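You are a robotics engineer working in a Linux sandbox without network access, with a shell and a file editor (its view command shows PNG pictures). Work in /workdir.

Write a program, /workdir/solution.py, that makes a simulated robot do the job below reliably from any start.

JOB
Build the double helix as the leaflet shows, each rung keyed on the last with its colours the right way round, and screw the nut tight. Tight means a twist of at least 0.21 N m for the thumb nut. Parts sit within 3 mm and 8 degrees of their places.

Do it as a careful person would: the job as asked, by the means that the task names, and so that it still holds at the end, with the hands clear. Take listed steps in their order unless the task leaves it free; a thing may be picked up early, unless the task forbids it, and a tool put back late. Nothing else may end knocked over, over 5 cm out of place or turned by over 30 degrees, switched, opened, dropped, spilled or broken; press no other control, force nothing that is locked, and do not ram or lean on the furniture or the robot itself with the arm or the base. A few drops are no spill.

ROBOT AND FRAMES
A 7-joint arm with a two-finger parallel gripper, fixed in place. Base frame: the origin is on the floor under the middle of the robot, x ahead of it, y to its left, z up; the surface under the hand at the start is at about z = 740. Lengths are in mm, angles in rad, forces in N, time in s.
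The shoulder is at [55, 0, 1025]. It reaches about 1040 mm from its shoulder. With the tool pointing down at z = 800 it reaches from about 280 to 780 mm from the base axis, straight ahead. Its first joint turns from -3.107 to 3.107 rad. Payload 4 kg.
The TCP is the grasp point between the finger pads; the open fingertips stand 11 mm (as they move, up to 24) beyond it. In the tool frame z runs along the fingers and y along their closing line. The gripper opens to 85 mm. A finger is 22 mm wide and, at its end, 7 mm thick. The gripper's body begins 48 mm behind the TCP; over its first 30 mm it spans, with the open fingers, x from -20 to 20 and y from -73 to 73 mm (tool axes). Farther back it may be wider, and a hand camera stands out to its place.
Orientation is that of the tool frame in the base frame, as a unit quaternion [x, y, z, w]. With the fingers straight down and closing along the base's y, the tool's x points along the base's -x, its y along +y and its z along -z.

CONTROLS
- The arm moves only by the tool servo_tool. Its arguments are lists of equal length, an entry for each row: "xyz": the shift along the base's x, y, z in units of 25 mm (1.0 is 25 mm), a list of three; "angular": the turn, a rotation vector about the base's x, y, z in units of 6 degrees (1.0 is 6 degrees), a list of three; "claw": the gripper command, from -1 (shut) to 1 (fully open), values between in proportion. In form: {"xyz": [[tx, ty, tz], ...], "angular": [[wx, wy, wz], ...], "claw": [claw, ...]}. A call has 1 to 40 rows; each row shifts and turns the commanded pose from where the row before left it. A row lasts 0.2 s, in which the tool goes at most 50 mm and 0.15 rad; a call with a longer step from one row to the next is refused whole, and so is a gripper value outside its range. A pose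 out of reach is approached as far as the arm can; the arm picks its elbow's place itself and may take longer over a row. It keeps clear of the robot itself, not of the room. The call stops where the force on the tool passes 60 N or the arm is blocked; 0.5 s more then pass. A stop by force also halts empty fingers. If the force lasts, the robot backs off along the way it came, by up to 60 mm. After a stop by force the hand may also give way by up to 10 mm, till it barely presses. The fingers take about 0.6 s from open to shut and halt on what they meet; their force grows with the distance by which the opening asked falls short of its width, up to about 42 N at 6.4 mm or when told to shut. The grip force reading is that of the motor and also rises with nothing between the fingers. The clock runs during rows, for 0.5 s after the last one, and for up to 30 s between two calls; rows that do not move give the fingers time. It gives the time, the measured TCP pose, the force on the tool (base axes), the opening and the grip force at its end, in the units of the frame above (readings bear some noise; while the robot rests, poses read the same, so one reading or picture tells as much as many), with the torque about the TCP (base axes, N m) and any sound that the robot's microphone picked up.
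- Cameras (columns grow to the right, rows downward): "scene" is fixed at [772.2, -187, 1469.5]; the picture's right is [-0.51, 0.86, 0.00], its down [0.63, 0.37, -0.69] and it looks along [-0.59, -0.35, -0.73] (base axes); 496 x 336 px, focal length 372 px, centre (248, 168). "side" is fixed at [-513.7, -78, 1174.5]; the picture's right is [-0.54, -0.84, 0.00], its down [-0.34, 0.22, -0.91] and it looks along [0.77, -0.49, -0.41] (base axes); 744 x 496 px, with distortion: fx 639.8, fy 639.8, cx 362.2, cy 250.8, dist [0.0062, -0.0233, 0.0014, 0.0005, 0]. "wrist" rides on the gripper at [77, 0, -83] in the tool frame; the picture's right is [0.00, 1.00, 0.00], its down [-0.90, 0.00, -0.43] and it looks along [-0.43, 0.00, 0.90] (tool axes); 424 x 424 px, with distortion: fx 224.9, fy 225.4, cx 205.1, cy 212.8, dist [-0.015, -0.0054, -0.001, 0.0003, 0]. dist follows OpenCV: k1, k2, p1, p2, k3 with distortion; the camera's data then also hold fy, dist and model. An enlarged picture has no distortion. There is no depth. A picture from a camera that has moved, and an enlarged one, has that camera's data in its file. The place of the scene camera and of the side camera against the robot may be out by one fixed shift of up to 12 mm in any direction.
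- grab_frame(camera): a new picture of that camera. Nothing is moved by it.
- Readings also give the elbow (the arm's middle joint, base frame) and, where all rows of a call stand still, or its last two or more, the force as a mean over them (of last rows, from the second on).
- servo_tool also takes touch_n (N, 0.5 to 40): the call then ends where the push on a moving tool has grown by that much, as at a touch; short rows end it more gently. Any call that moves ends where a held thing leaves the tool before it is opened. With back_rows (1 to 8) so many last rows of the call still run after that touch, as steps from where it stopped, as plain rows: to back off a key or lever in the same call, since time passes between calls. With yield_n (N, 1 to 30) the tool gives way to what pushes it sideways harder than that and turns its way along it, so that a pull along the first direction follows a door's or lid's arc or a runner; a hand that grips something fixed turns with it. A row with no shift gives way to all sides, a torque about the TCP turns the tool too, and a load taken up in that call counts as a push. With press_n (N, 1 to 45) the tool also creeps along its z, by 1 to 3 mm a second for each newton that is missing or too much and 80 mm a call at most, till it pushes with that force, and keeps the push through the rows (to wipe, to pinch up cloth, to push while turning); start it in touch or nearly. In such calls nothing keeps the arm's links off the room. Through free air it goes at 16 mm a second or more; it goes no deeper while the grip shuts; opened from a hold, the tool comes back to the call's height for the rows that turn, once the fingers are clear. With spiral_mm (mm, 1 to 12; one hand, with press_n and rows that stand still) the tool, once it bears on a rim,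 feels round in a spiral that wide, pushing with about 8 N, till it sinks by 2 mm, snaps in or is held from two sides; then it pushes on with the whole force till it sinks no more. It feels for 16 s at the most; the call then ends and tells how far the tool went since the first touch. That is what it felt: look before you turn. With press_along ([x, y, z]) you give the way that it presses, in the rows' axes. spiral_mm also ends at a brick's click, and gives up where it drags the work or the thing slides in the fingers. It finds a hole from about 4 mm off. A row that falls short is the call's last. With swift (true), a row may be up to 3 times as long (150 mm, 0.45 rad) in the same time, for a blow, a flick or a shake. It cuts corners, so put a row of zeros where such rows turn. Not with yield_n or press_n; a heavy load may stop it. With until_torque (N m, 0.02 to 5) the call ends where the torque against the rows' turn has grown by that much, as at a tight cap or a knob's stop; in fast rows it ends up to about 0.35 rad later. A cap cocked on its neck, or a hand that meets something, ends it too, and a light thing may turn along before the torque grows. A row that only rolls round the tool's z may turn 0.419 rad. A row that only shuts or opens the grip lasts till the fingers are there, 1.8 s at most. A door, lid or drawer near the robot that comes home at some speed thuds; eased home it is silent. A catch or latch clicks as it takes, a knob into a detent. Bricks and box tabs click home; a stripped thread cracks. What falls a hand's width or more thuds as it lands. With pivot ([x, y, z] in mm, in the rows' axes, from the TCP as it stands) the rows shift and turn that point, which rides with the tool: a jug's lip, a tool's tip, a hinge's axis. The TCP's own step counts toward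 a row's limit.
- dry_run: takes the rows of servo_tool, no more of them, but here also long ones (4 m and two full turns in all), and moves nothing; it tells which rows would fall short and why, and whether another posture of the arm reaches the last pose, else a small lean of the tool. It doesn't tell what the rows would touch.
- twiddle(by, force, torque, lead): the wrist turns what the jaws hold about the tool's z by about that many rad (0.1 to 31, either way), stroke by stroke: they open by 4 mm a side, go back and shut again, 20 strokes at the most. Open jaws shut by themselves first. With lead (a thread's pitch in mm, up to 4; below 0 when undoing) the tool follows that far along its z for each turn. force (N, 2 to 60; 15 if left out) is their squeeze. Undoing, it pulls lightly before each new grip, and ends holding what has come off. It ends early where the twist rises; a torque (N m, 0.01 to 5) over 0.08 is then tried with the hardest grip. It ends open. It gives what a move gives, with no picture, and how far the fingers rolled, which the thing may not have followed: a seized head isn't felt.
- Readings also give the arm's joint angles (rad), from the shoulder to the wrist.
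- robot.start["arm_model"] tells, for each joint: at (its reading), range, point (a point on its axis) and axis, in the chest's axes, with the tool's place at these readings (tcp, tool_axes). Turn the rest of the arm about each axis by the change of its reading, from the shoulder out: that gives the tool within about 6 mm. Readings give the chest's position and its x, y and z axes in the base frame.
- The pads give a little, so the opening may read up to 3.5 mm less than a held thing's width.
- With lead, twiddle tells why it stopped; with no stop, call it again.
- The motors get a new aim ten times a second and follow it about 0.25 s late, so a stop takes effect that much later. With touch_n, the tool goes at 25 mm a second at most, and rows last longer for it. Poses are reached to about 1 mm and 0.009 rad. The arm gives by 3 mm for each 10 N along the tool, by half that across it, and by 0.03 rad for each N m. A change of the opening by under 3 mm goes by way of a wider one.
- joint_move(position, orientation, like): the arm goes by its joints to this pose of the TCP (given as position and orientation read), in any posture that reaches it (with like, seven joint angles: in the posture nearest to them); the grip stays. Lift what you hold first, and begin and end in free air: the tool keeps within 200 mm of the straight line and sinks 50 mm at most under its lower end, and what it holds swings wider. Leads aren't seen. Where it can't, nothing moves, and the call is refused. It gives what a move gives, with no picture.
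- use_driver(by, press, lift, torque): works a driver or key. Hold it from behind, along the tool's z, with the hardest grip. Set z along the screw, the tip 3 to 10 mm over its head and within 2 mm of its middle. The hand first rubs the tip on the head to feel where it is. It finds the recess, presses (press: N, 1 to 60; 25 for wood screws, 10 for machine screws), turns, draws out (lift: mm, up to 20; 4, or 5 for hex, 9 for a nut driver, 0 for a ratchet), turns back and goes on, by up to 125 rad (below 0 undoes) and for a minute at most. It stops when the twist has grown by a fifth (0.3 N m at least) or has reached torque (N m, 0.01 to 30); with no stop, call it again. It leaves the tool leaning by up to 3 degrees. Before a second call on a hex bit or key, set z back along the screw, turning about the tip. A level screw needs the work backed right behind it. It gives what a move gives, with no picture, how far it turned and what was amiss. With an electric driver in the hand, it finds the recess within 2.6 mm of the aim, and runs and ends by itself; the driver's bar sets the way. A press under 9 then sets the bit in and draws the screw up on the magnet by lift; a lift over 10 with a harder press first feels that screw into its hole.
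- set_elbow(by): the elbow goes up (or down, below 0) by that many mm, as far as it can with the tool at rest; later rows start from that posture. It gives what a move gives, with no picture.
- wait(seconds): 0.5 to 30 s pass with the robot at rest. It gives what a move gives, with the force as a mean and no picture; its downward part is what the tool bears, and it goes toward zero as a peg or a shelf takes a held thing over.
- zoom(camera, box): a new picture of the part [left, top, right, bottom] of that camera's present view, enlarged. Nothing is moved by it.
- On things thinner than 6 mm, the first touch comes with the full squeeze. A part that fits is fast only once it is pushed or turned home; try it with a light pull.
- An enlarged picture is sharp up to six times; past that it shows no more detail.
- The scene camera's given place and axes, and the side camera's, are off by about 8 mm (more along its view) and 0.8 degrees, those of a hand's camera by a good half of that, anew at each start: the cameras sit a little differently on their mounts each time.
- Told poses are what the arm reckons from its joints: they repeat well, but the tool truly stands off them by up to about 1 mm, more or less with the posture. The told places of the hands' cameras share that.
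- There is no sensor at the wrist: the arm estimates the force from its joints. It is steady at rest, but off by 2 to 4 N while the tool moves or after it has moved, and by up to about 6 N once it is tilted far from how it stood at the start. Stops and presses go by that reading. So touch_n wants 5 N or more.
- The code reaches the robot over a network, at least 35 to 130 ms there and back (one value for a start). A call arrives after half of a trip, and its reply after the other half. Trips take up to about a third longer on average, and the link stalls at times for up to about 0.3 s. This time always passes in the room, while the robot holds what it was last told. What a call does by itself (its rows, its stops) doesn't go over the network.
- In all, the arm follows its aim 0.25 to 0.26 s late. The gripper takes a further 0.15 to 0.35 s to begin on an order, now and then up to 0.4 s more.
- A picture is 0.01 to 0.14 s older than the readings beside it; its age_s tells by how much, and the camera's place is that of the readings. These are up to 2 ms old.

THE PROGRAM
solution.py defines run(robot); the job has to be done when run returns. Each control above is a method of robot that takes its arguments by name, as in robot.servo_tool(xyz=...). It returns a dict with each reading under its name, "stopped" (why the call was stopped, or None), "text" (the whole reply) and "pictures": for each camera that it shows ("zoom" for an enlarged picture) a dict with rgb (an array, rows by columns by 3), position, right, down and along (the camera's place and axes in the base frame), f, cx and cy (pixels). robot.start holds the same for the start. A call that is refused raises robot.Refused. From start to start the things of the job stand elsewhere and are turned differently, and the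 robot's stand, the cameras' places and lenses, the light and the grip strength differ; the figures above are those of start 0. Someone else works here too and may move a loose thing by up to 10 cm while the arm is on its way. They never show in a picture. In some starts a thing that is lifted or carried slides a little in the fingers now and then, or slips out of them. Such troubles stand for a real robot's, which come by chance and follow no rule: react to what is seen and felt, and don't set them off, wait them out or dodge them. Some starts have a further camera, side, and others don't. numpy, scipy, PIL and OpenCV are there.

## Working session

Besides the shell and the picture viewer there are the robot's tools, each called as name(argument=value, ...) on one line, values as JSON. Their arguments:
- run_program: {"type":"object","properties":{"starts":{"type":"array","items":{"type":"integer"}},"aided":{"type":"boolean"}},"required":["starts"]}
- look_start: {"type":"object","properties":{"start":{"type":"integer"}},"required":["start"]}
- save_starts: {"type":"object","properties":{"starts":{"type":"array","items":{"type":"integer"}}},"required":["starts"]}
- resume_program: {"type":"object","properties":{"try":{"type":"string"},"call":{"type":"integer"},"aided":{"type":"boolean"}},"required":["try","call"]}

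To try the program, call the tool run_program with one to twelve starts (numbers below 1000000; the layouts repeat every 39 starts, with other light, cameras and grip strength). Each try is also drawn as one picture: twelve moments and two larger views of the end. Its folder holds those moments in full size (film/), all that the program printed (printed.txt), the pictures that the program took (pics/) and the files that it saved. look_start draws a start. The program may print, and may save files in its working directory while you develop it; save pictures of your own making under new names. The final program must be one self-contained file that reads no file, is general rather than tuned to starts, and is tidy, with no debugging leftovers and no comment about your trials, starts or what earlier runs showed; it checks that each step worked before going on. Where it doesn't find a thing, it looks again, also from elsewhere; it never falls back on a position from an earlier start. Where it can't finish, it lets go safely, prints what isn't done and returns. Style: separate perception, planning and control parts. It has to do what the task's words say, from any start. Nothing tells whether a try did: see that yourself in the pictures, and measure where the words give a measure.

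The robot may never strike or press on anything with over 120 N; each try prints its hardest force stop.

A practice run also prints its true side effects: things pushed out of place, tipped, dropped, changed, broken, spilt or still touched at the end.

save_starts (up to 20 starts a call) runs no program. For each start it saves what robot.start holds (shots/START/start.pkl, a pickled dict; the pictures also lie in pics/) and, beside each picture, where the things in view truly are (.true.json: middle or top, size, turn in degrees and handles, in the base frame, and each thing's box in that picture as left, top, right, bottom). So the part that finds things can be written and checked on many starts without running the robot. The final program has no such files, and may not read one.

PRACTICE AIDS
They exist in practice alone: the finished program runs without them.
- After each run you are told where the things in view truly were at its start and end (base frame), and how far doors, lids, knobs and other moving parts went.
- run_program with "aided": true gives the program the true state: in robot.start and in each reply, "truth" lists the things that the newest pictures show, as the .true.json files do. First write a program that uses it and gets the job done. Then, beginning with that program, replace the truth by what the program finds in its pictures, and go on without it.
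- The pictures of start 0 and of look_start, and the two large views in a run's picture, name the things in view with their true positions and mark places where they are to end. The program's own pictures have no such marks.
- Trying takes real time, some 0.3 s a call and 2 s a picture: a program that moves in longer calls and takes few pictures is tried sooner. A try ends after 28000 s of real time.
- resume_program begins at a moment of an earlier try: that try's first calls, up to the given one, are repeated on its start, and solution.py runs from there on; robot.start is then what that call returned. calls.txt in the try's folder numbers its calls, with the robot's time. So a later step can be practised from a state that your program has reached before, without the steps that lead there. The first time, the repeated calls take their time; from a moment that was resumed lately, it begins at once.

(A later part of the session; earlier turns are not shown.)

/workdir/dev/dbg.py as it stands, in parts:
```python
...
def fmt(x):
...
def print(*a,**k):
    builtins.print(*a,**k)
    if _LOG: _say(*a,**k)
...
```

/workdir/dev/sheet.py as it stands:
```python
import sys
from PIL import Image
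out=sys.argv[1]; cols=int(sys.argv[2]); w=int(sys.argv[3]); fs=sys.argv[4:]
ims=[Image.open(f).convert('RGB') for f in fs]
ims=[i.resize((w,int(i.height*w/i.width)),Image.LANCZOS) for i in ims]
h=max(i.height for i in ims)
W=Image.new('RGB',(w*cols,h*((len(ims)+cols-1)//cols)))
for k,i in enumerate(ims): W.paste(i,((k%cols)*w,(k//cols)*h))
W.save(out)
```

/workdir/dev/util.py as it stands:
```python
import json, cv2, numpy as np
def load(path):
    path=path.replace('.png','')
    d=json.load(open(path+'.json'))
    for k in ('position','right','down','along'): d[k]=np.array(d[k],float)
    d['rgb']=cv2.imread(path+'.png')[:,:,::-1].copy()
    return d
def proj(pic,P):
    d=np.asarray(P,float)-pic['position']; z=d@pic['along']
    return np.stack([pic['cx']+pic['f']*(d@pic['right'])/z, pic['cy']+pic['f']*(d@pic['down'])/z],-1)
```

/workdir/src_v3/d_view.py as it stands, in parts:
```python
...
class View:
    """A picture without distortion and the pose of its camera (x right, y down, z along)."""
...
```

```bash
cd /workdir && cat src/f_look.py src/e_fallen.py
```

```text
# --------------------------------------------------------------------------
# Perception: keeping track of the parts
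# --------------------------------------------------------------------------

FINE = (2, 1, 0.6, 0.4)
FREE = (10, 10, 10, 0.05, 0.05, 0.05)
UPRIGHT = (10, 10, 2, 0.003, 0.003, 0.1)
IN_FINGERS = (10, 3, 10, 0.05, 0.2, 0.05)
SLIDES = sorted(itertools.product(np.arange(-6, 7) * 0.12, np.arange(-4, 5) * 4, np.arange(-3, 4) * 4),
                key=lambda slide: np.linalg.norm(np.multiply(slide, (12, 1, 1))))
RUNG_SPAN = np.array([(-50, 0, 10), (50, 0, 10)], float)


def overlap(a, b):
    """Whether two sightings claim the same piece of table."""
    spots = [t.pose(np.multiply(t.spine, 0.7)) for t in (a, b)]
    return np.linalg.norm(spots[0][:, None] - spots[1], axis=2).min() < 19


def distinct(sightings, least=SURE):
    """The things among (thing, confidence) pairs, the surer one winning where two overlap."""
    things = []
    for thing, q in sorted(sightings, key=lambda s: -s[1]):
        if q > least and not any(overlap(thing, other) for other in things):
            things.append(thing)
    return things


class Lookout:
    """Measures parts in pictures taken from where the hand is, and notes them in the scene."""

    def __init__(self, eyes, scene):
        self.eyes, self.scene = eyes, scene
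        self.bias = None            # how far from its true place the fixed camera shows the stand

    def screens(self):
        scene, screens = self.scene, []
        if scene.stand is not None:
            screens += [(STAND, scene.stand)] + helix_screens(scene.stand, scene.levels)
        if scene.leaflet is not None:
            screens.append(([LEAFLET_BODY], scene.leaflet))
        return screens

    def rungs(self, view, centre, radius):
        """(rung, confidence) of the pairs of arms in a view, taken as rungs that lie upright."""
        found = find_rungs(view.behind(self.screens()), self.scene.table, centre, radius)
        return [(Thing(kind, Pose.flat(pose.p, pose.yaw)), q) for kind, pose, q in found]

    def stands(self, view, centre, radius):
        return find_stand(view, self.scene.table, centre, radius, self.scene.levels)

    def stand_from_afar(self):
        """The stand's pose as the fixed camera shows it, or None if the arm hides it."""
        scene, view = self.scene, self.eyes.frame("scene")
        pose, q = max(self.stands(view, scene.stand.p, 220), key=lambda f: f[1], default=(None, 0))
        trace("afar", q, pose and (view.on_plane(view.project(pose(UP * 12)), scene.table + 12) - scene.stand.p - (0 if self.bias is None else self.bias))[:2])
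        if q < 0.6:
            return None
        return Pose.flat(view.on_plane(view.project(pose(UP * 12)), scene.table + 12) - UP * 12, pose.yaw)

    def begin_watch(self):
        """Relate the fixed camera to the wrist camera, which has just found the stand."""
        seen = self.stand_from_afar()
        if seen is not None:
            self.bias = seen.p - self.scene.stand.p

    def stand_has_moved(self):
        """Whether the fixed camera shows the stand away from its place; if so, the new place is noted."""
        seen = None if self.bias is None else self.stand_from_afar()
        moved = seen is not None and np.linalg.norm(seen.p - self.bias - self.scene.stand.p) > 18
        if moved:
            self.scene.stand = seen.shifted(-self.bias)
        return moved

    def leaflet(self, views):
        """Note where the leaflet stands, from the first view that shows it well."""
        scene = self.scene
        searches = [(scene.stand.p, 450)] if scene.leaflet is None else [(scene.leaflet.p, 32), (scene.stand.p, 450)]
        for (centre, radius), view in itertools.product(searches, views):
            pose, q = find_leaflet(view, scene.table, centre, radius)
            trace("leaflet", q, pose)
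            if q > 0.75:
                scene.leaflet = Pose.flat((*pose.p[:2], scene.table), pose.yaw)
                return True
        return False

    def take_stock(self, views):
        """Note all rungs that the views show. Returns the places at which a fallen part may lie."""
        scene = self.scene
        seen = [sighting for view in views for sighting in self.rungs(view, view.pose.p, 400)]
        sure = distinct(seen)
        scene.things = sure + [t for t in scene.things if t.kind == "nut"]
        trace("stock", len(views), scene.stand, [(t.kind, t.pose) for t in scene.things])
        places = [thing.middle for thing in distinct(seen, 0) if thing not in sure]
        if len(scene.things) == len(sure):
            for view in views:
                places += dark_spots(TableMap(view.behind(self.screens()), scene.table + 12, view.pose.p, 400))[:3]
        return places

    def from_all_round(self, views, place):
        """The parts around a place, however they lie, from close-ups taken from different sides."""
        table, things = self.scene.table, []
        found = find_fallen_rungs(views, table, place, 130)
        if not any(t.kind == "nut" and np.linalg.norm(t.middle - place) > 60 for t in self.scene.things):
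            found += find_fallen_nut(views, table, place, 130)
        for kind, pose, _ in found:
            trace("all round", kind, _, pose, np.degrees(pose.slant))
            flat = pose.slant < 0.045 and abs(pose.p[2] - table) < 3
            things.append(Thing(kind, Pose.flat(pose.p, pose.yaw) if flat else pose, fallen=not flat))
        return things

    def nut(self, view, centre, radius):
        """The nut, if a close-up bears out one of the dark spots in the view."""
        spots = find_nuts(view.behind(self.screens()), self.scene.table, centre, radius)
        for pose, q in sorted(spots, key=lambda f: -f[1])[:2]:
            thing = Thing("nut", pose)
            if q > SURE and self.measure(thing):
                return thing
        return None

    def neighbours(self, centre):
        """Bring the rungs around a place up to date."""
        view = self.eyes.frame()
        fallen = [t for t in self.scene.things if t.fallen]
        seen = [t for t in distinct(self.rungs(view, centre, 230)) if not any(overlap(t, other) for other in fallen)]
        for old in list(self.scene.things):
            new = next((t for t in seen if overlap(t, old)), None)
            if new is not None and new.kind in old.ends:
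                old.pose = new.by_arm(old.kind)
                seen.remove(new)
            elif new is not None:
                self.scene.things.remove(old)
        self.scene.things += seen

    def measure(self, thing):
        """Measure a thing on the table in a close-up. Tells whether it is there and lies as it was thought to."""
        nut = thing.kind == "nut"
        view = self.eyes.close_up(thing.pose(UP * 10 if nut else RUNG_SPAN), 30 if nut else 22, self.screens())
        if thing.fallen:
            thing.pose, q = fit([view], thing.model, thing.pose, (3,) + FINE, (2, 2, 2, 0.03, 0.03, 0.03))
            trace("measure fallen", thing.kind, q, thing.pose)
            return q > SURE - 0.05
        guesses = [thing.pose @ Pose.flat(r * heading(a), 0.17 * nut * k)
                   for k, (r, a) in enumerate([(0, 0)] + [(r, a * np.pi / 3) for r in (5, 10) for a in range(6)])]
        pose, q = best_fit([view], thing.model, guesses, (4, 3) + FINE, UPRIGHT[:5] + (0.3,), 0.8)
        trace("measure", thing.kind, q, thing.pose.inv() @ pose, Palette(view).purple_share(pose))
        if q < (0.68 if nut else 0.6) or abs(pose.p[2] - self.scene.table) > (3 if self.eyes.calibrated else 9):
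            return False
        thing.pose, palette = Pose.flat(pose.p, pose.yaw), Palette(view)
        return nut or (palette.arm_colour(pose) == thing.kind and palette.purple_share(pose) > 0.3)

    def held(self, part, load):
        """The pose of the held part in the tool frame, or None if it is not in the fingers."""
        tool, shapes = self.eyes.hand.pose, part.model
        start = tool @ load
        if part.kind == "nut":
            view = self.eyes.close_up(start(UP * 10), 26)
        else:
            view = self.eyes.close_up(start([(0, 0, 17), WHITE_BALL, PURPLE_BALL]), 12)
        pose, q = fit([view], shapes, start, FINE, IN_FINGERS)
        if q < 0.65:
            view = self.eyes.close_up(tool(UP * 20), 65)
            slid = [tool @ Pose.step((x, 0, z + 18, 0, pitch, 0)) @ Pose(-UP * 18) @ load for pitch, x, z in SLIDES]
            if part.kind != "nut":
                palette = Palette(view)
                slid.sort(key=lambda guess: -palette.agreement(guess, part.kind))
            pose, q = max((pose, q), best_fit([view], shapes, slid[:40], (4, 3) + FINE, IN_FINGERS), key=lambda f: f[1])
        trace("held", q, tool.inv() @ pose)
        return tool.inv() @ pose if q > SURE - 0.05 else None

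    def stand(self, screens=()):
        """Measure the stand from its base and its tip. Returns the views and the pose, or None."""
        scene, eyes = self.scene, self.eyes
        pose = scene.stand
        loose = (10, 10, 10, 0.01, 0.01, 0.1)
        for again in (False, True):
            if again or not eyes.calibrated:
                found = self.stands(eyes.frame(screens=screens), scene.stand.p, 220)
                pose = max(found, key=lambda f: f[1], default=(pose,))[0]
            hidden = [*screens, *helix_screens(pose, scene.levels)]
            base = eyes.close_up(pose(UP * 10), 82, hidden)
            pose, q = fit([base], STAND_BASE, pose, (4, 3, 2, 1), UPRIGHT if eyes.calibrated else loose)
            if q > SURE - 0.2:
                views = [base, eyes.close_up(pose(UP * (ROD_TOP - 14)), 22, hidden)]
                pose, q = fit(views, STAND, pose, (4, 3) + FINE, UPRIGHT if eyes.calibrated else FREE)
                tip = fit(views[1:], STAND, pose, FINE[-1:], np.full(6, 1e-3))[1]
                trace("stand", q, tip, pose)
                if min(q, tip) > SURE - 0.1:
                    scene.stand = Pose.flat(pose(UP * ROD_TOP) - UP * ROD_TOP, pose.yaw)
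                    self.follow_top_rung(screens)
                    return views, pose
        return None

    def follow_top_rung(self, screens):
        """The rungs hide the label, so the topmost one has to tell if the stand has been turned."""
        scene = self.scene
        if scene.levels:
            top = scene.stand @ seat(scene.levels - 1)
            view = self.eyes.close_up(top(RUNG_SPAN), 20, [*screens, (STAND, scene.stand)])
            pose, q = fit([view], RUNG, top, (4, 3) + FINE, (1, 1, 1, 0.01, 0.01, 0.2))
            trace("top rung", q, top.inv() @ pose)
            if q > SURE and abs(wrap(pose.yaw - top.yaw)) > 0.04:
                scene.stand = Pose.flat(scene.stand.p, scene.stand.yaw + pose.yaw - top.yaw)

    def on_rod(self, place):
        """The rung at or just over a place on the stand, or None."""
        view = self.eyes.close_up(place(RUNG_SPAN), 24, [(STAND, self.scene.stand)])
        turns = sorted(np.radians(np.arange(-84, 91, 6)), key=abs)
        guesses = [place @ Pose.flat((0, 0, 0), 0.7 * yaw) for yaw in turns[:7]]
        guesses += [place @ Pose.flat(UP * KEY_HEIGHT, yaw) for yaw in turns]
        pose, q = best_fit([view], RUNG, guesses, (3,) + FINE, (3, 3, 5, 0.05, 0.05, 0.1), 0.6)
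        trace("on rod", q, place.inv() @ pose)
        colour = Palette(view).arm_colour(pose)
        return Thing(colour, pose) if q > SURE - 0.05 and colour else None

    def nut_on_rod(self):
        """The pose of the nut on the thread, or None."""
        stand = self.scene.stand
        view = self.eyes.close_up(stand(UP * (NUT_SEAT + 14)), 32)
        guesses = [Pose.flat(stand(UP * (NUT_SEAT + z)), yaw) for z in (3, 0, 7) for yaw in (0, 0.17, -0.17)]
        pose, q = best_fit([view], NUT, guesses, (3,) + FINE, (1, 1, 10, 0.03, 0.03, 0.3), 0.9)
        trace("nut on rod", q, stand.inv() @ pose)
        return pose if q > 0.68 else None
# --------------------------------------------------------------------------
# Perception: parts that have fallen and lie any way up
# --------------------------------------------------------------------------

ANYHOW = (8, 8, 8, 0.4, 0.15, 0.15)             # slack of a part that may lie at any slant


def crossings(views, spots, table):
    """The points in space at which spots seen in two views, each given by a point on its line of sight, agree."""
    points = []
    for (first, these), (second, those) in itertools.combinations(zip(views, spots), 2):
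        a, b = first.pose.p, second.pose.p
        for u, v in itertools.product(unit(np.reshape(these, (-1, 3)) - a), unit(np.reshape(those, (-1, 3)) - b)):
            s, t = np.linalg.lstsq(np.stack([u, -v], 1), b - a, rcond=None)[0]
            point, miss = (a + s * u + b + t * v) / 2, np.linalg.norm(a + s * u - b - t * v)
            if miss < 7 and 0 < point[2] - table < 130 and all(np.linalg.norm(point - p) > 5 for p in points):
                points.append(point)
    return points


def find_fallen_rungs(views, table, centre, radius):
    """(colour, pose, confidence) of the rungs around a place. The arms give the line, the purple balls the roll."""
    charts, palettes = [TableMap(view, table + 16, centre, radius) for view in views], list(map(Palette, views))
    arms = {name: crossings(views, [chart.arms(name) for chart in charts], table) for name in PARTNER}

    def purple(pose):
        return np.mean([palette.purple_share(pose) for palette in palettes])

    def is_new(middle):
        return all(np.linalg.norm(pose(UP * 10) - middle) > 8 for _, pose, _ in found)

    found = []
    for colour in ("red", "green"):
        for a, b in itertools.product(arms[colour], arms[PARTNER[colour]]):
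            middle, x = (a + b) / 2 - UP * 4, unit(a - b)
            if 46 < np.linalg.norm(a - b) < 74 and is_new(middle):
                y = unit(np.cross(UP, x))
                level = Pose(middle, np.stack([x, y, np.cross(x, y)], 1)) @ Pose(-UP * WHITE_BALL[2])
                guesses = sorted((level @ rolled(roll) for roll in np.arange(0, 2 * np.pi, 0.3)), key=purple)[:-5:-1]
                pose, q = best_fit(views, FALLEN_RUNG, guesses, (5, 4, 3, 2, 1.2, 0.8), ANYHOW)
                if q > SURE and purple(pose) > 0.2 and is_new(pose(UP * 10)):
                    found.append((colour, pose, q))
    return found


def dark_spots(chart):
    """Places that may be the nut, however it lies: a small thing, dark in part, on bare table."""
    dark = (chart.value < 0.62) & (chart.saturation < 0.4)
    bare = (chart.value > 0.66) & (chart.value < 1.3) & (chart.saturation < 0.2)
    (knob, seen), (around, seen_around) = chart.ring_mean(dark, 0, 17), chart.ring_mean(bare, 28, 38)
    return chart.peaks(knob * around * (around > 0.6) * (seen > 0.9) * (seen_around > 0.6), 0.2, 30)


def bores(chart):
    """Places that may be the nut's bore: a black hole in something dark."""
    (hole, seen), rim, knob = (chart.ring_mean(chart.value, *ring) for ring in ((0, 3), (6, 11), (12, 15)))
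    return chart.peaks((1 - hole / (rim[0] + 0.01)) * (seen > 0.9) * (knob[0] < 0.75), 0.35, 12)


def find_fallen_nut(views, table, centre, radius):
    """(kind, pose, confidence) of the nut if it lies around a place: upright, upside down or on its side."""
    charts, best = [TableMap(view, table + 16, centre, radius) for view in views], (None, 0.0)
    flat = [Pose.flat((0, 0, 0), yaw) @ Pose(R=axes) for axes in (np.eye(3), DOWNWARD) for yaw in (0, 0.17, 0.35)]
    on_side = [Pose.flat((0, 0, 0), yaw) @ Pose.step((0, 0, 0, 0, np.pi / 2, 0)) @ Pose.flat((0, 0, 0), np.pi / 12)
               for yaw in np.radians(np.arange(0, 360, 24))]
    for finder, depth, lies in ((bores, 9.5, flat), (dark_spots, 3, flat + on_side)):
        for p in crossings(views, [finder(chart)[:4] for chart in charts], table):
            guesses = [lie.shifted(p - UP * depth) @ Pose(-UP * 10) for lie in lies]
            pose, q = best_fit(views, FALLEN_NUT, guesses, (5, 4, 3, 2, 1.2, 0.8), (8, 8, 8, 0.15, 0.15, 0.15), 0.9)
            if q > best[1] and np.linalg.norm(pose(UP * 10) - p) < 16 and pose(UP * 10)[2] > table + 6:
                best = (pose, q)
    return [("nut", *best)] if best[1] > 0.6 else []
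```

```bash
cd /workdir && ls runs/041_start28 runs/041_start28/film; cat dev/boot.py; cat dev/mkresume.py; cat dev/x8.py; cat dev/dbg.py; cat dev/build.sh dev/final.sh; cat src/h_control.py
```

```text
runs/041_start28:
calls.txt
film
film.png
pics
printed.txt
solution.py

runs/041_start28/film:
00_0s.png
01_374s.png
02_539s.png
03_736s.png
04_812s.png
05_939s.png
06_958s.png
07_1121s.png
08_1170s.png
09_1220s.png
10_1235s.png
11_1503s.png
import sys,glob,json,pickle,time
sys.path.insert(0,'/workdir/dev')
from util import load
for _f in sorted(glob.glob('/workdir/src/*.py')): exec(compile(open(_f).read(),_f,'exec'))
exec(open('/workdir/dev/dbg.py').read())
def draw(view,S,pose,k=1,im=None,col=(0,0,255)):
    if im is None: im=cv2.resize(view.rgb[:,:,::-1].astype(np.uint8),None,fx=k,fy=k,interpolation=cv2.INTER_CUBIC)
    P,_=visible_outline(S,pose.inv()(view.pose.p)); P=pose(P); P=P[view.shows(P)]
    for u in view.project(P): cv2.circle(im,tuple(np.round((u+.5)*k*8-4).astype(int)),9,col,-1,cv2.LINE_AA,3)
    return im
def truth(i):
    T={}
    for f in glob.glob(f'/workdir/shots/{i}/pics/*.true.json'):
        for t in json.load(open(f))['things']: T[(t['name'],tuple(t['centre']))]=t
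    return list(T.values())
def pics_of(run):
    return [f for f in sorted(glob.glob(f'/workdir/runs/{run}*/pics/*.png'),key=lambda f:int(f.split('/')[-1].split('_')[0])) if '/000_' not in f]
class Replay:
    """fake robot that hands out the recorded pictures from an index on"""
    def __init__(s,run,k):
        s.files=pics_of(run); s.k=k; s.used=[]
        st=int(glob.glob(f'/workdir/runs/{run}*')[0].split('start')[-1])
        s.start=pickle.load(open('/workdir/shots/0/start.pkl','rb'))
        s.first=load((glob.glob(f'/workdir/runs/{run}*/pics/000_wrist.png') or [f for f in s.files if 'wrist' in f])[0])
    def next(s,key):
        f=s.files[s.k]; s.k+=1; s.used.append(f)
        assert (key=='zoom')==('zoom' in f),(key,f)
        return {'pictures':{key:load(f)}}
    def grab_frame(s,camera): return s.next(camera)
    def zoom(s,camera,box): return s.next('zoom')
def restore(run,i):
    sn=pickle.load(open(glob.glob(f'/workdir/runs/{run}*/snaps.pkl')[0],'rb'))[i]
    rob=Replay(run,sn['pic']); hand=Hand(rob); eyes=Eyes(rob,hand); eyes.first=View(rob.first); scene=Scene()
    def dec(x):
        k=x[0]
        if k=='P': return Pose(x[1],x[2])
        if k=='T': return Thing(x[1],dec(x[2]),*x[3:])
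        if k=='S': return globals()[x[1]]
        if k=='L': return [dec(y) for y in x[1]]
        if k=='V': return View(load(rob.files[x[1]]),dec(x[2]),[(finger_screens(x[4],1 if sn['cal'] else 9),dec(x[3]))] if x[3] else [])
        return x[1]
    for k in ('stand','leaflet','things'): setattr(scene,k,dec(sn[k]))
    scene.table,scene.levels=sn['table'],sn['levels']
    for k in ('spread','ground'): setattr(scene,k,None if sn[k] is None else ConvexHull(sn[k]))
    eyes.mount,eyes.calibrated=dec(sn['mount']),sn['cal']
    hand.pose,hand.aim,hand.roll,hand.opening=dec(sn['pose']),dec(sn['aim']),sn['roll'],sn['opening']
    look=Lookout(eyes,scene); args=dec(sn['args'])
    return look,sn['name'],args
# usage: mkresume.py run snap  -> dev/state.py with restore_into(builder)
import sys,glob,pickle,base64
sn=pickle.load(open(glob.glob(f'/workdir/runs/{sys.argv[1]}*/snaps.pkl')[0],'rb'))[int(sys.argv[2])]
open('/workdir/dev/state.py','w').write('''
import base64
SN=pickle.loads(base64.b64decode(%r))
def dec(x):
    k=x[0]
    if k=='P': return Pose(x[1],x[2])
    if k=='T': return Thing(x[1],dec(x[2]),*x[3:])
    if k=='L': return [dec(y) for y in x[1]]
    return x[1]
def resumed(robot):
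    if 'wrist' not in robot.start.get('pictures',{}): robot.start.setdefault('pictures',{}).update(robot.grab_frame(camera='wrist')['pictures'])
    w=robot.wait(seconds=0.5)
    for k in w:
        if k!='pictures': robot.start.setdefault(k,w[k])
    if 'arm_model' not in robot.start: robot.start['arm_model']=%r
    b=Builder(robot); sc=b.scene
    for k in ('stand','leaflet','things'): setattr(sc,k,dec(SN[k]))
    sc.table,sc.levels=SN['table'],SN['levels']
    for k in ('spread','ground'): setattr(sc,k,None if SN[k] is None else ConvexHull(SN[k]))
    b.eyes.mount,b.eyes.calibrated=dec(SN['mount']),SN['cal']
    b.hand.claw=-1 if robot.start['gripper_force']>10 else min(b.hand.opening/42.5-1,1)
    b.middle=bearing(sc.stand.p-b.reach.shoulder)
    return b
'''%(base64.b64encode(pickle.dumps(sn)),pickle.load(open('/workdir/shots/0/start.pkl','rb'))['arm_model']))
def run(robot):
    b=resumed(robot); b.build(); print('tight',b.tight,b.scene.levels)
np.set_printoptions(suppress=True,precision=2,linewidth=200)
def fmt(x):
    if isinstance(x,Pose):
        r=np.degrees(rotvec(turn(-UP*x.yaw)@x.R))
        if abs(r[0])>90: r=np.degrees(rotvec(turn(-UP*x.yaw)@x.R@DOWNWARD))
        return '<%.1f %.1f %.1f|%.1f %.1f %.1f>'%(*x.p,r[0],r[1],np.degrees(x.yaw))
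    if isinstance(x,Hand):
        o=x.reply
        extra=[l for l in o['text'].split('\n') if l.split(':')[0] not in ('time','position','orientation','force','mean force','ft_torque','opening','gripper_force','joint angles','elbow','chest position','chest axes',"joints allow a turn about the tool's z of") and not l.startswith('stopped')]
        return 't%.0f %s e%s F%s o%.1f j%s %s %s'%(o['time'],fmt(x.pose),(x.pose.p-x.aim.p).round(1),o['force'],o['opening'],np.round(o['joint angles'],1),(o['stopped'] or '')[:120],extra or '')
    if isinstance(x,(float,np.floating)): return '%.2f'%x
    if isinstance(x,(list,tuple)): return '['+' '.join(fmt(y) for y in x)+']'
    return str(x)
import builtins
_LOG=open('trace.txt','a') if __name__=='<run_path>' else None
def _say(*a,**k): builtins.print(*a,**k,file=_LOG,flush=True)
def print(*a,**k):
    builtins.print(*a,**k)
    if _LOG: _say(*a,**k)
def trace(*a): _say(*[fmt(x) for x in a])
_take=Hand.take
def _take2(self,reply,anchor=False):
    _take(self,reply,anchor)
    t=reply.get('text','')
    if 'heard' in t or (reply.get('stopped') and "row's line" not in reply['stopped']): trace('!!',self)
Hand.take=_take2
_follow=Hand.follow
def _follow2(self,poses,step=40.0,**o):
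    ok=_follow(self,poses,step,**o)
    if not ok and not o: trace('?? short',self,poses[-1],self.reply['stopped'])
    return ok
Hand.follow=_follow2
import pickle
SNAPS=[]; NPIC=[0]
def enc(x):
    if isinstance(x,Pose): return ('P',x.p,x.R)
    if isinstance(x,Thing): return ('T',x.kind,enc(x.pose),x.fallen)
    for n in ('RUNG','NUT','STAND'):
        if x is globals()[n]: return ('S',n)
    if isinstance(x,View): return ('V',x.index,enc(x.mount),enc(x.screens[0][1]) if x.screens else None,x.opening)
    if isinstance(x,(list,tuple)): return ('L',[enc(y) for y in x])
    return ('X',x)
def snap_scene(scene,eyes):
    h=eyes.hand
    return dict(table=scene.table,stand=enc(scene.stand),levels=scene.levels,leaflet=enc(scene.leaflet),things=enc(scene.things),
      spread=None if scene.spread is None else scene.spread.points,ground=None if scene.ground is None else scene.ground.points,
      mount=enc(eyes.mount),cal=eyes.calibrated,pose=enc(h.pose),aim=enc(h.aim),roll=h.roll,opening=h.opening,pic=NPIC[0])
def _wrap(name):
    f=getattr(Lookout,name)
    def g(self,*a):
        if RECORD:
            SNAPS.append(dict(name=name,args=enc(a),**snap_scene(self.scene,self.eyes)))
            _say('#%d %s'%(len(SNAPS)-1,name),end=' ')
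            pickle.dump(SNAPS,open('snaps.pkl','wb'))
        return f(self,*a)
    setattr(Lookout,name,g)
RECORD=__name__=='<run_path>'
for _n in [n for n in vars(Lookout) if not n.startswith('_') and n not in ('screens','rungs','take_stock','stands','follow_top_rung','leaflet')]: _wrap(_n)
def _count(name):
    f=getattr(Eyes,name)
    def g(self,*a,**k):
        v=f(self,*a,**k); v.index=NPIC[0]; v.opening=self.hand.opening; NPIC[0]+=1
        return v
    setattr(Eyes,name,g)
_count('frame'); _count('close_up')
#!/bin/bash
# usage: build.sh [extra files]
cd /workdir; python3 - "$@" <<'PY'
import glob,sys
open('solution.py','w').write('\n\n'.join(open(f).read() for f in sorted(glob.glob('src/*.py'))+sys.argv[1:]))
PY
python3 -m py_compile solution.py
#!/bin/bash
# the clean build: src without its trace lines
cd /workdir; python3 - <<'PY'
import glob,re
text='\n\n'.join(open(f).read() for f in sorted(glob.glob('src/*.py')))
text=''.join(l for l in text.splitlines(True) if not re.match(r'\s*trace\(',l))
assert 'trace' not in text
open('solution.py','w').write(text)
PY
python3 -m py_compile solution.py
# --------------------------------------------------------------------------
# Control: the hand and the cameras
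# --------------------------------------------------------------------------

class Hand:
    """Moves the tool. `aim` follows the commanded pose and `pose` the measured one."""

    def __init__(self, robot):
        self.robot, self.claw = robot, 1.0
        self.take(robot.start, anchor=True)

    def take(self, reply, anchor=False):
        self.reply = reply
        self.pose = Pose(reply["position"], Rotation.from_quat(reply["orientation"]).as_matrix())
        self.opening, joints = reply["opening"], reply["joint angles"]
        self.roll, self.wound_up = joints[6], abs(joints[2]) > 1.2 or joints[5] < 0
        if anchor:
            self.aim = self.pose

    @property
    def pushed(self):
        """Whether the last move ran into something."""
        return "passed its limit" in (self.reply["stopped"] or "") or np.linalg.norm(self.reply["force"]) > 15

    def follow(self, poses, step=40.0, **options):
        """Go through the poses, in rows of at most `step` mm. Tells whether the last one was reached."""
        rows, last = [], self.aim
        for pose in poses:
            shift, spin = pose.p - last.p, rotvec(pose.R @ last.R.T)
            count = int(max(np.linalg.norm(shift) / step, np.linalg.norm(spin) / 0.14)) + 1
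            rows += [(shift / count, spin / count)] * count
            last = pose
        for i in range(0, len(rows), 40):
            shifts, spins = (np.array(column) for column in zip(*rows[i:i + 40]))
            for shift, spin in zip(shifts, spins):
                self.aim = Pose(self.aim.p + shift, turn(spin) @ self.aim.R)
            self.take(self.robot.servo_tool(xyz=(shifts / 25).tolist(), angular=(spins / np.radians(6)).tolist(),
                                            claw=[self.claw] * len(shifts), **options))
            if self.reply["stopped"] or "out of reach" in self.reply["text"]:
                self.aim = self.pose
                return False
            if self.pose.gap(self.aim)[0] > 6:
                return False
        return True

    def go(self, pose, step=25.0):
        return self.follow([pose], step)

    def steer(self, pose, step=10.0):
        """A move through free air; part of what the tool misses by is made up in the next move."""
        reached = self.go(pose, step)
        self.aim = Pose(self.aim.p + 0.6 * (self.pose.p - self.aim.p),
                        turn(0.4 * rotvec(self.pose.R @ self.aim.R.T)) @ self.aim.R)
        return reached

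    def feel(self, pose, step, force):
        """A straight move that ends at a touch. Tells whether it got through without one."""
        start = self.aim
        if self.follow([pose], step, touch_n=force):
            return True
        if "row's line" in (self.reply["stopped"] or ""):
            way = pose.p - start.p
            share = (self.pose.p - start.p) @ way / max(way @ way, 1e-9)
            spin = np.clip(share, 0, 1) * rotvec(pose.R @ start.R.T)
            self.aim = Pose(start.p + share * way, turn(spin) @ start.R)
        return False

    def change_posture(self, joints):
        """Keep the pose, but hold it with joint angles like these."""
        try:
            self.take(self.robot.joint_move(position=self.reply["position"], orientation=self.reply["orientation"],
                                            like=list(map(float, joints))), anchor=True)
        except self.robot.Refused as refusal:
            print(f"The arm keeps its posture: {refusal}")

    def settle(self):
        self.take(self.robot.wait(seconds=0.6), anchor=True)

    def open_to(self, opening):
        self.claw = float(np.clip(opening / 42.5 - 1, -1, 1))
        still = [[0.0, 0.0, 0.0]] * 2
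        self.take(self.robot.servo_tool(xyz=still, angular=still, claw=[self.claw] * 2))

    def shut(self):
        self.open_to(0)

    def twiddle(self, by, torque):
        """Turn the nut; the fingers end open. Tells whether the twist rose to that torque."""
        self.take(self.robot.twiddle(by=by, force=15, torque=torque, lead=np.sign(by) * THREAD_PITCH), anchor=True)
        self.claw = min(self.opening / 42.5 - 1, 1.0)
        return "torque asked for" in (self.reply["stopped"] or "")


class Eyes:
    """Takes pictures; those of the wrist camera come with the calibrated mount and the fingers' outline."""

    def __init__(self, robot, hand):
        self.robot, self.hand = robot, hand
        self.mount, self.calibrated = Pose(), False
        self.first = View(robot.start["pictures"]["wrist"])
        self.camera = hand.pose.inv() @ self.first.told

    def wrist_view(self, picture, screens):
        fingers = finger_screens(self.hand.opening, 1.0 if self.calibrated else 9.0)
        return View(picture, self.mount, [(fingers, self.hand.pose), *screens])

    def frame(self, camera="wrist", screens=()):
        picture = self.robot.grab_frame(camera=camera)["pictures"][camera]
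        return self.wrist_view(picture, screens) if camera == "wrist" else View(picture)

    def close_up(self, points, margin, screens=()):
        """An enlarged picture of the wrist camera around the points, with `margin` mm to spare."""
        local = (self.hand.pose @ self.camera @ self.mount).inv()(np.atleast_2d(points))
        uv, spare = self.first.pixels(local), margin * self.first.f / np.maximum(local[:, 2:], 30)
        low, high = (uv - spare).min(0), (uv + spare).max(0)
        size = np.array(self.first.rgb.shape[1::-1])
        side = np.clip((high - low).max(), size.max() / 6, size.min())
        corner = np.clip((low + high - side) / 2, 0, size - side)
        box = np.clip([*corner, *(corner + side)], 0, size.max()).round(1).tolist()
        return self.wrist_view(self.robot.zoom(camera="wrist", box=box)["pictures"]["zoom"], screens)
```

```bash
cd /workdir && cat src/c_parts.py; sed -n 1,153p src/d_view.py
```

```text
# --------------------------------------------------------------------------
# Perception: models of the parts and of the fingers
# --------------------------------------------------------------------------

WHITE_BALL = np.array([50.0, 0.0, 10.5])
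PURPLE_BALL = np.array([49.5, 16.1, 19.0])
ARM_TOP = np.array([(x, y, 15.0) for x in range(16, 42, 2) for y in range(-6, 7, 2)])
HALF_TURN = Pose.flat((0, 0, 0), np.pi)
PURPLE_CORES = np.array([end(PURPLE_BALL) + offset for end in (Pose(), HALF_TURN)
                         for offset in itertools.product((-2.4, 0, 2.4), repeat=3)])


def rolled(angle):
    """A rung's turn about the middle line of its arms."""
    return Pose.step((0, 0, WHITE_BALL[2], angle, 0, 0)) @ Pose(-UP * WHITE_BALL[2])


def key_pair(height, yaw):
    return [Block.box((5.1, -6, height), (12.3, 6, height + KEY_HEIGHT), Pose.flat((0, 0, 0), yaw + half),
                      taper=1.2, counts=(3, 4, 3, 4), creases=True) for half in (0, np.pi)]


def rung_model():
    """Origin under the middle of the hub, x along the red or green arm."""
    shapes = [Drum(14.03, 0, HUB_HEIGHT, rims=(HUB_HEIGHT,), sides=6),
              Marks(circle(UP * HUB_HEIGHT, 4.46, 24))] + key_pair(HUB_HEIGHT, TWIST)
    next_white = Pose.flat(UP * HUB_HEIGHT, TWIST)(WHITE_BALL)
    for end in (Pose(), HALF_TURN):
        shapes += [Ball(end(WHITE_BALL), 7.5), Ball(end(PURPLE_BALL), 5.77),
                   Block.box((12, -6.9, 6), (45, 6.9, 15), end, counts=(12, 0, 12, 0))]
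        links = [WHITE_BALL + s * (PURPLE_BALL - WHITE_BALL) for s in (0.4, 0.55, 0.7)]
        links += [PURPLE_BALL + s * unit(next_white - PURPLE_BALL) for s in (5.5, 7.5)]
        shapes += [Ball(end(centre), 3.1, count=0) for centre in links]
    return shapes


def rung_underside():
    """The edges that a rung shows besides when it does not lie upright: the hub's lower rim and its slot."""
    return [Marks(circle(np.zeros(3), 14.03, 40), *[segment((-12, y, 0), (12, y, 0), 8) for y in (-6.4, 6.4)])]


def stand_model():
    """Origin under the middle of the base, the label toward -y."""
    label = [(-28, -60, 16.6), (28, -60, 16.6), (28, -36, 16.6), (-28, -36, 16.6)]
    return [Drum(69.8, 1.8, 14.2, rims=(1.8, 14.2), count=96),
            Marks(*[segment(label[i], label[(i + 1) % 4], (14, 7)[i % 2]) for i in range(4)]),
            Drum(14.03, 16, COLLAR_TOP, rims=(16, COLLAR_TOP), count=32, sides=3),
            Drum(3.97, COLLAR_TOP, 198.5, rims=(198.5,), count=24, sides=50),
            Drum(3.97, 198.5, ROD_TOP - 1.7, sides=10),
            Drum(3.0, ROD_TOP - 0.5, ROD_TOP, rims=(ROD_TOP,), count=24)] + key_pair(COLLAR_TOP, 0)


def nut_model(sides=0):
    """Origin under the middle of the brass collar, x toward a corner of the knob."""
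    corners = np.array([16 * heading(i * np.pi / 6) for i in range(12)])
    return [Block(corners + UP * 5, corners + UP * NUT_HEIGHT, counts=(4,) * 12, creases=True, sides=2 * sides),
            Marks(circle(UP * NUT_HEIGHT, 4.24, 32), circle(np.zeros(3), 4.24, 32)),
            Drum(11.5, 0, 5, rims=(0, 5), count=36, sides=sides)]


def leaflet_point(across, up):
    """A point of the board; the origin is the middle of its foot, y points to the back."""
    return np.stack(np.broadcast_arrays(across, 0.5 * np.asarray(up), 0.866 * np.asarray(up)), -1).astype(float)


def leaflet_model():
    corners = leaflet_point([-210, 210, 210, -210], [0, 0, 302, 302])
    return [Marks(*[segment(corners[i - 1], corners[i], 24) for i in range(4)])]


def leaflet_body(margin):
    x, top = 210 + margin, 265 + margin
    return Block([(-x, -margin, 0), (x, -margin, 0), (x, 200, 0), (-x, 200, 0)],
                 [(-x, 153 - margin, top), (x, 153 - margin, top), (x, 200, top), (-x, 200, top)])


def fingertip(opening):
    """How far the fingertips stand beyond the TCP."""
    return float(np.interp(opening, (0, 15, 35, 60, 85), (24.0, 23.9, 22.6, 18.5, 11.0)))


def finger_screens(opening, margin):
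    """The parts of the hand that stand in the wrist camera's picture, in the tool frame."""
    inner, tip = max(opening / 2 - margin, 0), fingertip(opening) + margin
    shapes = [Block.box((-22, -45, -100), (22 + margin, 45, -45))]
    for side in (Pose(), HALF_TURN):
        shapes += [Block.box((-11 - margin, inner, tip - 42), (11 + margin, opening / 2 + 8 + margin, tip), side),
                   Block.box((-9, inner + 4, tip - 42), (9 + margin, opening / 2 + 14 + margin, tip - 4), side),
                   Block.box((-20, inner + 1, -80), (20 + margin, 78, tip - 36), side)]
    return shapes


RUNG, STAND, NUT, LEAFLET = rung_model(), stand_model(), nut_model(), leaflet_model()
STAND_BASE, FALLEN_RUNG, FALLEN_NUT = STAND[:3], RUNG + rung_underside(), nut_model(sides=4)


def seat(level):
    """Where the rung of that level belongs on the stand, x along the strand's own arm."""
    return Pose.flat(UP * (COLLAR_TOP + level * HUB_HEIGHT), level * TWIST)


def strand_end(level, colour):
    """The place on the stand of that level's arm of that colour."""
    return seat(level) if colour == STRAND[level] else seat(level) @ HALF_TURN


def stand_patches(levels):
    """(colour, points) of the coloured faces that show how the stand is turned: its label and its top rungs."""
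    patches = [("orange", np.array([(x, y, 16.6) for x in range(-27, 28, 3) for y in range(-59, -36, 3)]))]
    for level in range(max(levels - 3, 0), levels):
        patches += [(colour, strand_end(level, colour)(ARM_TOP)) for colour in (STRAND[level], PARTNER[STRAND[level]])]
    return patches


def helix_screens(stand, levels):
    """The rungs that are already on the stand, as things that hide its edges."""
    solid = [Drum(15.5, 0, HUB_HEIGHT + KEY_HEIGHT + 1), Block.box((-59, -9, 2), (59, 9, 19))]
    solid += [Ball(end(PURPLE_BALL), 11, count=0) for end in (Pose(), HALF_TURN)]
    return [(solid, stand @ seat(level)) for level in range(levels)]
# --------------------------------------------------------------------------
# Perception: pictures and edge fitting
# --------------------------------------------------------------------------

class View:
    """A picture without distortion and the pose of its camera (x right, y down, z along)."""

    def __init__(self, picture, mount=None, screens=()):
        rgb, self.f = np.asarray(picture["rgb"]), float(picture["f"])
        self.centre = np.array([picture["cx"], picture["cy"]], float) - 0.5
        if picture.get("dist") is not None:
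            lens = np.array([[self.f, 0, self.centre[0]], [0, picture.get("fy", self.f), self.centre[1]], [0, 0, 1]])
            plain = lens.copy()
            plain[1, 1] = self.f
            rgb = cv2.undistort(rgb, lens, np.array(picture["dist"], float), None, plain)
        self.rgb = rgb.astype(np.float32)
        axes = np.array([picture["right"], picture["down"], picture["along"]], float).T
        self.told = Pose(picture["position"], Rotation.from_matrix(axes).as_matrix())
        self.mount = mount or Pose()
        self.screens = list(screens)

    @property
    def pose(self):
        return self.told @ self.mount

    def behind(self, screens):
        """The same view, with more known things in the way."""
        view = copy.copy(self)
        view.screens = self.screens + list(screens)
        return view

    def pixels(self, local):
        return self.centre + self.f * local[..., :2] / np.maximum(local[..., 2:], 1e-3)

    def project(self, points):
        return self.pixels(self.pose.inv()(points))

    def rays(self, uv):
        uv = (np.asarray(uv, float) - self.centre) / self.f
        return unit(np.concatenate([uv, np.ones_like(uv[..., :1])], -1) @ self.pose.R.T)

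    def on_plane(self, uv, z):
        rays, eye = self.rays(uv), self.pose.p
        return eye + rays * ((z - eye[2]) / np.minimum(rays[..., 2:], -1e-3))

    def shows(self, points, border=2.0):
        """Which points lie in the picture and are not behind something known."""
        points = np.atleast_2d(points)
        local = self.pose.inv()(points)
        uv = self.pixels(local)
        size = np.array(self.rgb.shape[1::-1]) - 1
        ok = (local[:, 2] > 1) & (uv > border).all(1) & (uv < size - border).all(1)
        for shapes, pose in self.screens:
            back = pose.inv()
            ok &= ~hidden_by(shapes, back(points), back(self.pose.p), 0.0)
        return ok

    def sample(self, uv, image=None):
        uv = np.asarray(uv, np.float32)
        return cv2.remap(self.rgb if image is None else image, uv[..., 0], uv[..., 1], cv2.INTER_LINEAR,
                         borderMode=cv2.BORDER_REPLICATE)


class Match:
    """The edges of a placed model, each paired with the edge found near it in one view."""

    def __init__(self, view, shapes, pose, reach_mm):
        self.view = view
        points, tangents = visible_outline(shapes, pose.inv()(view.pose.p))
        depth = np.linalg.norm(pose(points) - view.pose.p, axis=1)
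        self.scale = view.f / max(np.median(depth), 1.0)
        reach = int(np.clip(reach_mm * self.scale, 2.5, 70) + 0.5)
        keep = view.shows(pose(points), border=4)
        points, tangents = points[keep], tangents[keep]
        self.expected = len(points)
        uv = view.project(pose(points))
        along = unit(view.project(pose(points + 0.1 * tangents)) - uv)
        normal = along[:, ::-1] * [1, -1]
        offset, strength = self.search(uv, along, normal, reach) if len(points) else (np.zeros(0),) * 2
        found = strength > EDGE_CONTRAST
        self.points, self.normal = points[found], normal[found]
        self.target = (uv + offset[:, None] * normal)[found]
        self.weight = np.sqrt(np.minimum(strength[found] / (4 * EDGE_CONTRAST), 1))

    def search(self, uv, along, normal, reach):
        """Offset and contrast of the best edge on each normal."""
        s = np.arange(-reach - 4, reach + 4.1, 0.5)
        line = uv[:, None] + s[None, :, None] * normal[:, None]
        colour = np.mean([self.view.sample(line + k * along[:, None]) for k in (-2, -1, 0, 1, 2)], 0)
        slope = np.linalg.norm(ndimage.gaussian_filter1d(colour, 2.0, axis=1, order=1), axis=2) * 2
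        slope /= ndimage.uniform_filter1d(colour.mean(2), 13, axis=1) + 25
        peak = (slope >= np.roll(slope, 1, 1)) & (slope > np.roll(slope, -1, 1)) & (np.abs(s) <= reach)
        score = np.where(peak, np.minimum(slope, 6 * EDGE_CONTRAST + 0.1 * slope), 0)
        best = np.clip((score * np.exp(-0.8 * (s / reach) ** 2)).argmax(1), 1, len(s) - 2)
        rows = np.arange(len(uv))
        a, b, c = (slope[rows, best + k] for k in (-1, 0, 1))
        offset = s[best] + 0.25 * np.clip((a - c) / np.minimum(a - 2 * b + c, -1e-9), -2, 2)
        return offset, np.where(peak[rows, best], b, 0)

    def errors(self, pose, camera=None):
        """Pixels between each model edge and its partner."""
        local = ((camera or self.view.pose).inv() @ pose)(self.points)
        return ((self.view.pixels(local) - self.target) * self.normal).sum(1)


def robust_solve(residuals, steps, spread, prior=None, rounds=5):
    """Least squares that ignores stray edges. `residuals(x)` gives errors and their weights."""
    x = np.zeros(len(steps))
    e, w = residuals(x)
    J = np.stack([(residuals(d)[0] - e) / h for d, h in zip(np.diag(steps), steps)], 1)
    for k in range(rounds):
        c = w * w / (1 + (e / spread) ** 2) ** (1 if k < 2 else 2)
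        H, g = (J.T * c) @ J + 1e-9 * np.eye(len(x)), (J.T * c) @ e
        if prior is not None:
            stiffness, offset = prior
            H, g = H + np.diag(stiffness), g + stiffness * (x + offset)
        x = x - np.linalg.solve(H, g)
        e = residuals(x)[0]
    return x


def fit(views, shapes, start, reaches, slack):
    """Pull a model onto the edges in the views, searching ever closer (`reaches`, in mm).

    `slack` tells how far the model may leave `start` along and about its own axes.
    Returns the pose and the share of its outline that the pictures confirm.
    """
    pose, stiffness = start, 1 / np.asarray(slack, float) ** 2
    for reach in reaches:
        matches = [m for m in (Match(view, shapes, pose, reach) for view in views) if len(m.points)]
        if sum(len(m.points) for m in matches) < 12:
            return pose, 0.0
        spread = np.concatenate([np.full(len(m.points), max(0.4 * reach * m.scale, 0.7)) for m in matches])
        weight = np.concatenate([m.weight for m in matches]) / spread
        away = start.inv() @ pose

        def residuals(x):
            return np.concatenate([m.errors(pose @ Pose.step(x)) for m in matches]), weight

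        pose = pose @ Pose.step(robust_solve(residuals, [0.01] * 3 + [1e-4] * 3, spread,
                                             (stiffness, np.r_[away.p, rotvec(away.R)])))
    good = sum(int((np.abs(m.errors(pose)) < max(0.8, 0.18 * m.scale)).sum()) for m in matches)
    return pose, good / sum(m.expected for m in matches)


def best_fit(views, shapes, guesses, reaches, slack, enough=0.7):
    """The best of the fits from several guesses; a good one ends the search."""
    best = (guesses[0], 0.0)
    for guess in guesses:
        best = max(best, fit(views, shapes, guess, reaches, slack), key=lambda f: f[1])
        if best[1] >= enough:
            break
    return best
```

```bash
cd /workdir && cat > dev/t25.py <<'E'
exec(open('/workdir/dev/boot.py').read())
P='/workdir/runs/041_start28/pics/'
st=pickle.load(open('/workdir/shots/28/start.pkl','rb')) if glob.glob('/workdir/shots/28/start.pkl') else None
w0=View(load(glob.glob(P+'0*_wrist.png')[0]))
print(sorted(glob.glob(P+'0*_wrist.png'))[:3], st is not None)
print(json.load(open(P+'230_zoom.json')))
for n in (70,82,179,224,230,234,279,283,328,332,377,381,427,431,476,480,520,526,530,577):
    v=View(load(P+'%03d_zoom.png'%n)); print(n,fmt(v.told), v.told.R[:,2].round(2))
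E
python dev/t25.py; P=runs/041_start28/pics; python dev/sheet.py /tmp/s28.png 4 380 $P/321_wrist.png $P/322_zoom.png $P/328_zoom.png $P/332_zoom.png $P/355_zoom.png $P/371_zoom.png $P/405_zoom.png $P/421_zoom.png $P/504_zoom.png $P/519_wrist.png $P/520_zoom.png $P/526_zoom.png $P/530_zoom.png $P/555_zoom.png $P/558_zoom.png $P/571_zoom.png
```

```text
['/workdir/runs/041_start28/pics/000_wrist.png', '/workdir/runs/041_start28/pics/005_wrist.png', '/workdir/runs/041_start28/pics/009_wrist.png'] False
{'position': [285.0, -459.3, 855.9], 'right': [-0.9092, 0.4113, -0.0647], 'down': [0.1704, 0.5093, 0.8435], 'along': [0.3799, 0.7559, -0.5331], 'f': 979.2, 'cx': 252.1, 'cy': 122.8, 'age_s': 0.044}
70 <565.1 -214.0 851.4|-45.2 -0.1 50.5> [ 0.55 -0.45 -0.7 ]
82 <262.2 -358.2 819.2|-74.2 -0.1 122.4> [ 0.81  0.52 -0.27]
179 <389.8 -392.7 875.8|-45.6 -0.7 -30.2> [-0.35 -0.62 -0.7 ]
224 <286.3 -460.5 856.8|-57.2 2.9 155.9> [ 0.37  0.75 -0.54]
230 <285.0 -459.3 855.9|-57.7 3.4 155.7> [ 0.38  0.76 -0.53]
234 <332.9 -432.1 868.2|-23.0 62.3 -141.8> [ 0.36  0.84 -0.4 ]
279 <363.2 -464.0 856.4|-57.6 3.3 179.6> [ 0.04  0.84 -0.53]
283 <353.9 -432.9 867.1|-22.9 62.0 -141.3> [ 0.36  0.84 -0.41]
328 <396.0 -465.3 856.1|-57.6 3.2 -176.1> [-0.02  0.85 -0.53]
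332 <352.0 -432.4 866.9|-22.9 61.9 -141.5> [ 0.36  0.84 -0.41]
377 <378.2 -468.5 855.8|-57.6 3.4 177.5> [ 0.07  0.84 -0.53]
381 <334.4 -430.7 873.7|-22.8 61.8 -141.3> [ 0.36  0.84 -0.41]
427 <358.9 -467.9 855.6|-57.7 3.2 178.5> [ 0.06  0.84 -0.53]
431 <354.5 -433.1 867.2|-22.9 61.8 -141.1> [ 0.36  0.84 -0.41]
476 <406.9 -463.9 855.1|-57.6 3.4 -175.5> [-0.03  0.85 -0.53]
480 <335.5 -431.4 873.5|-22.9 61.6 -141.1> [ 0.35  0.84 -0.41]
520 <416.5 -114.7 824.4|-65.6 20.2 6.9> [-0.04 -0.93 -0.37]
526 <405.8 -108.7 802.4|-73.8 19.5 7.1> [ 0.02 -0.97 -0.24]
530 <418.4 -202.9 929.5|18.2 50.0 75.6> [-0.5  -0.62 -0.6 ]
577 <300.4 -395.2 850.7|-45.5 0.0 132.7> [ 0.52  0.48 -0.7 ]
```

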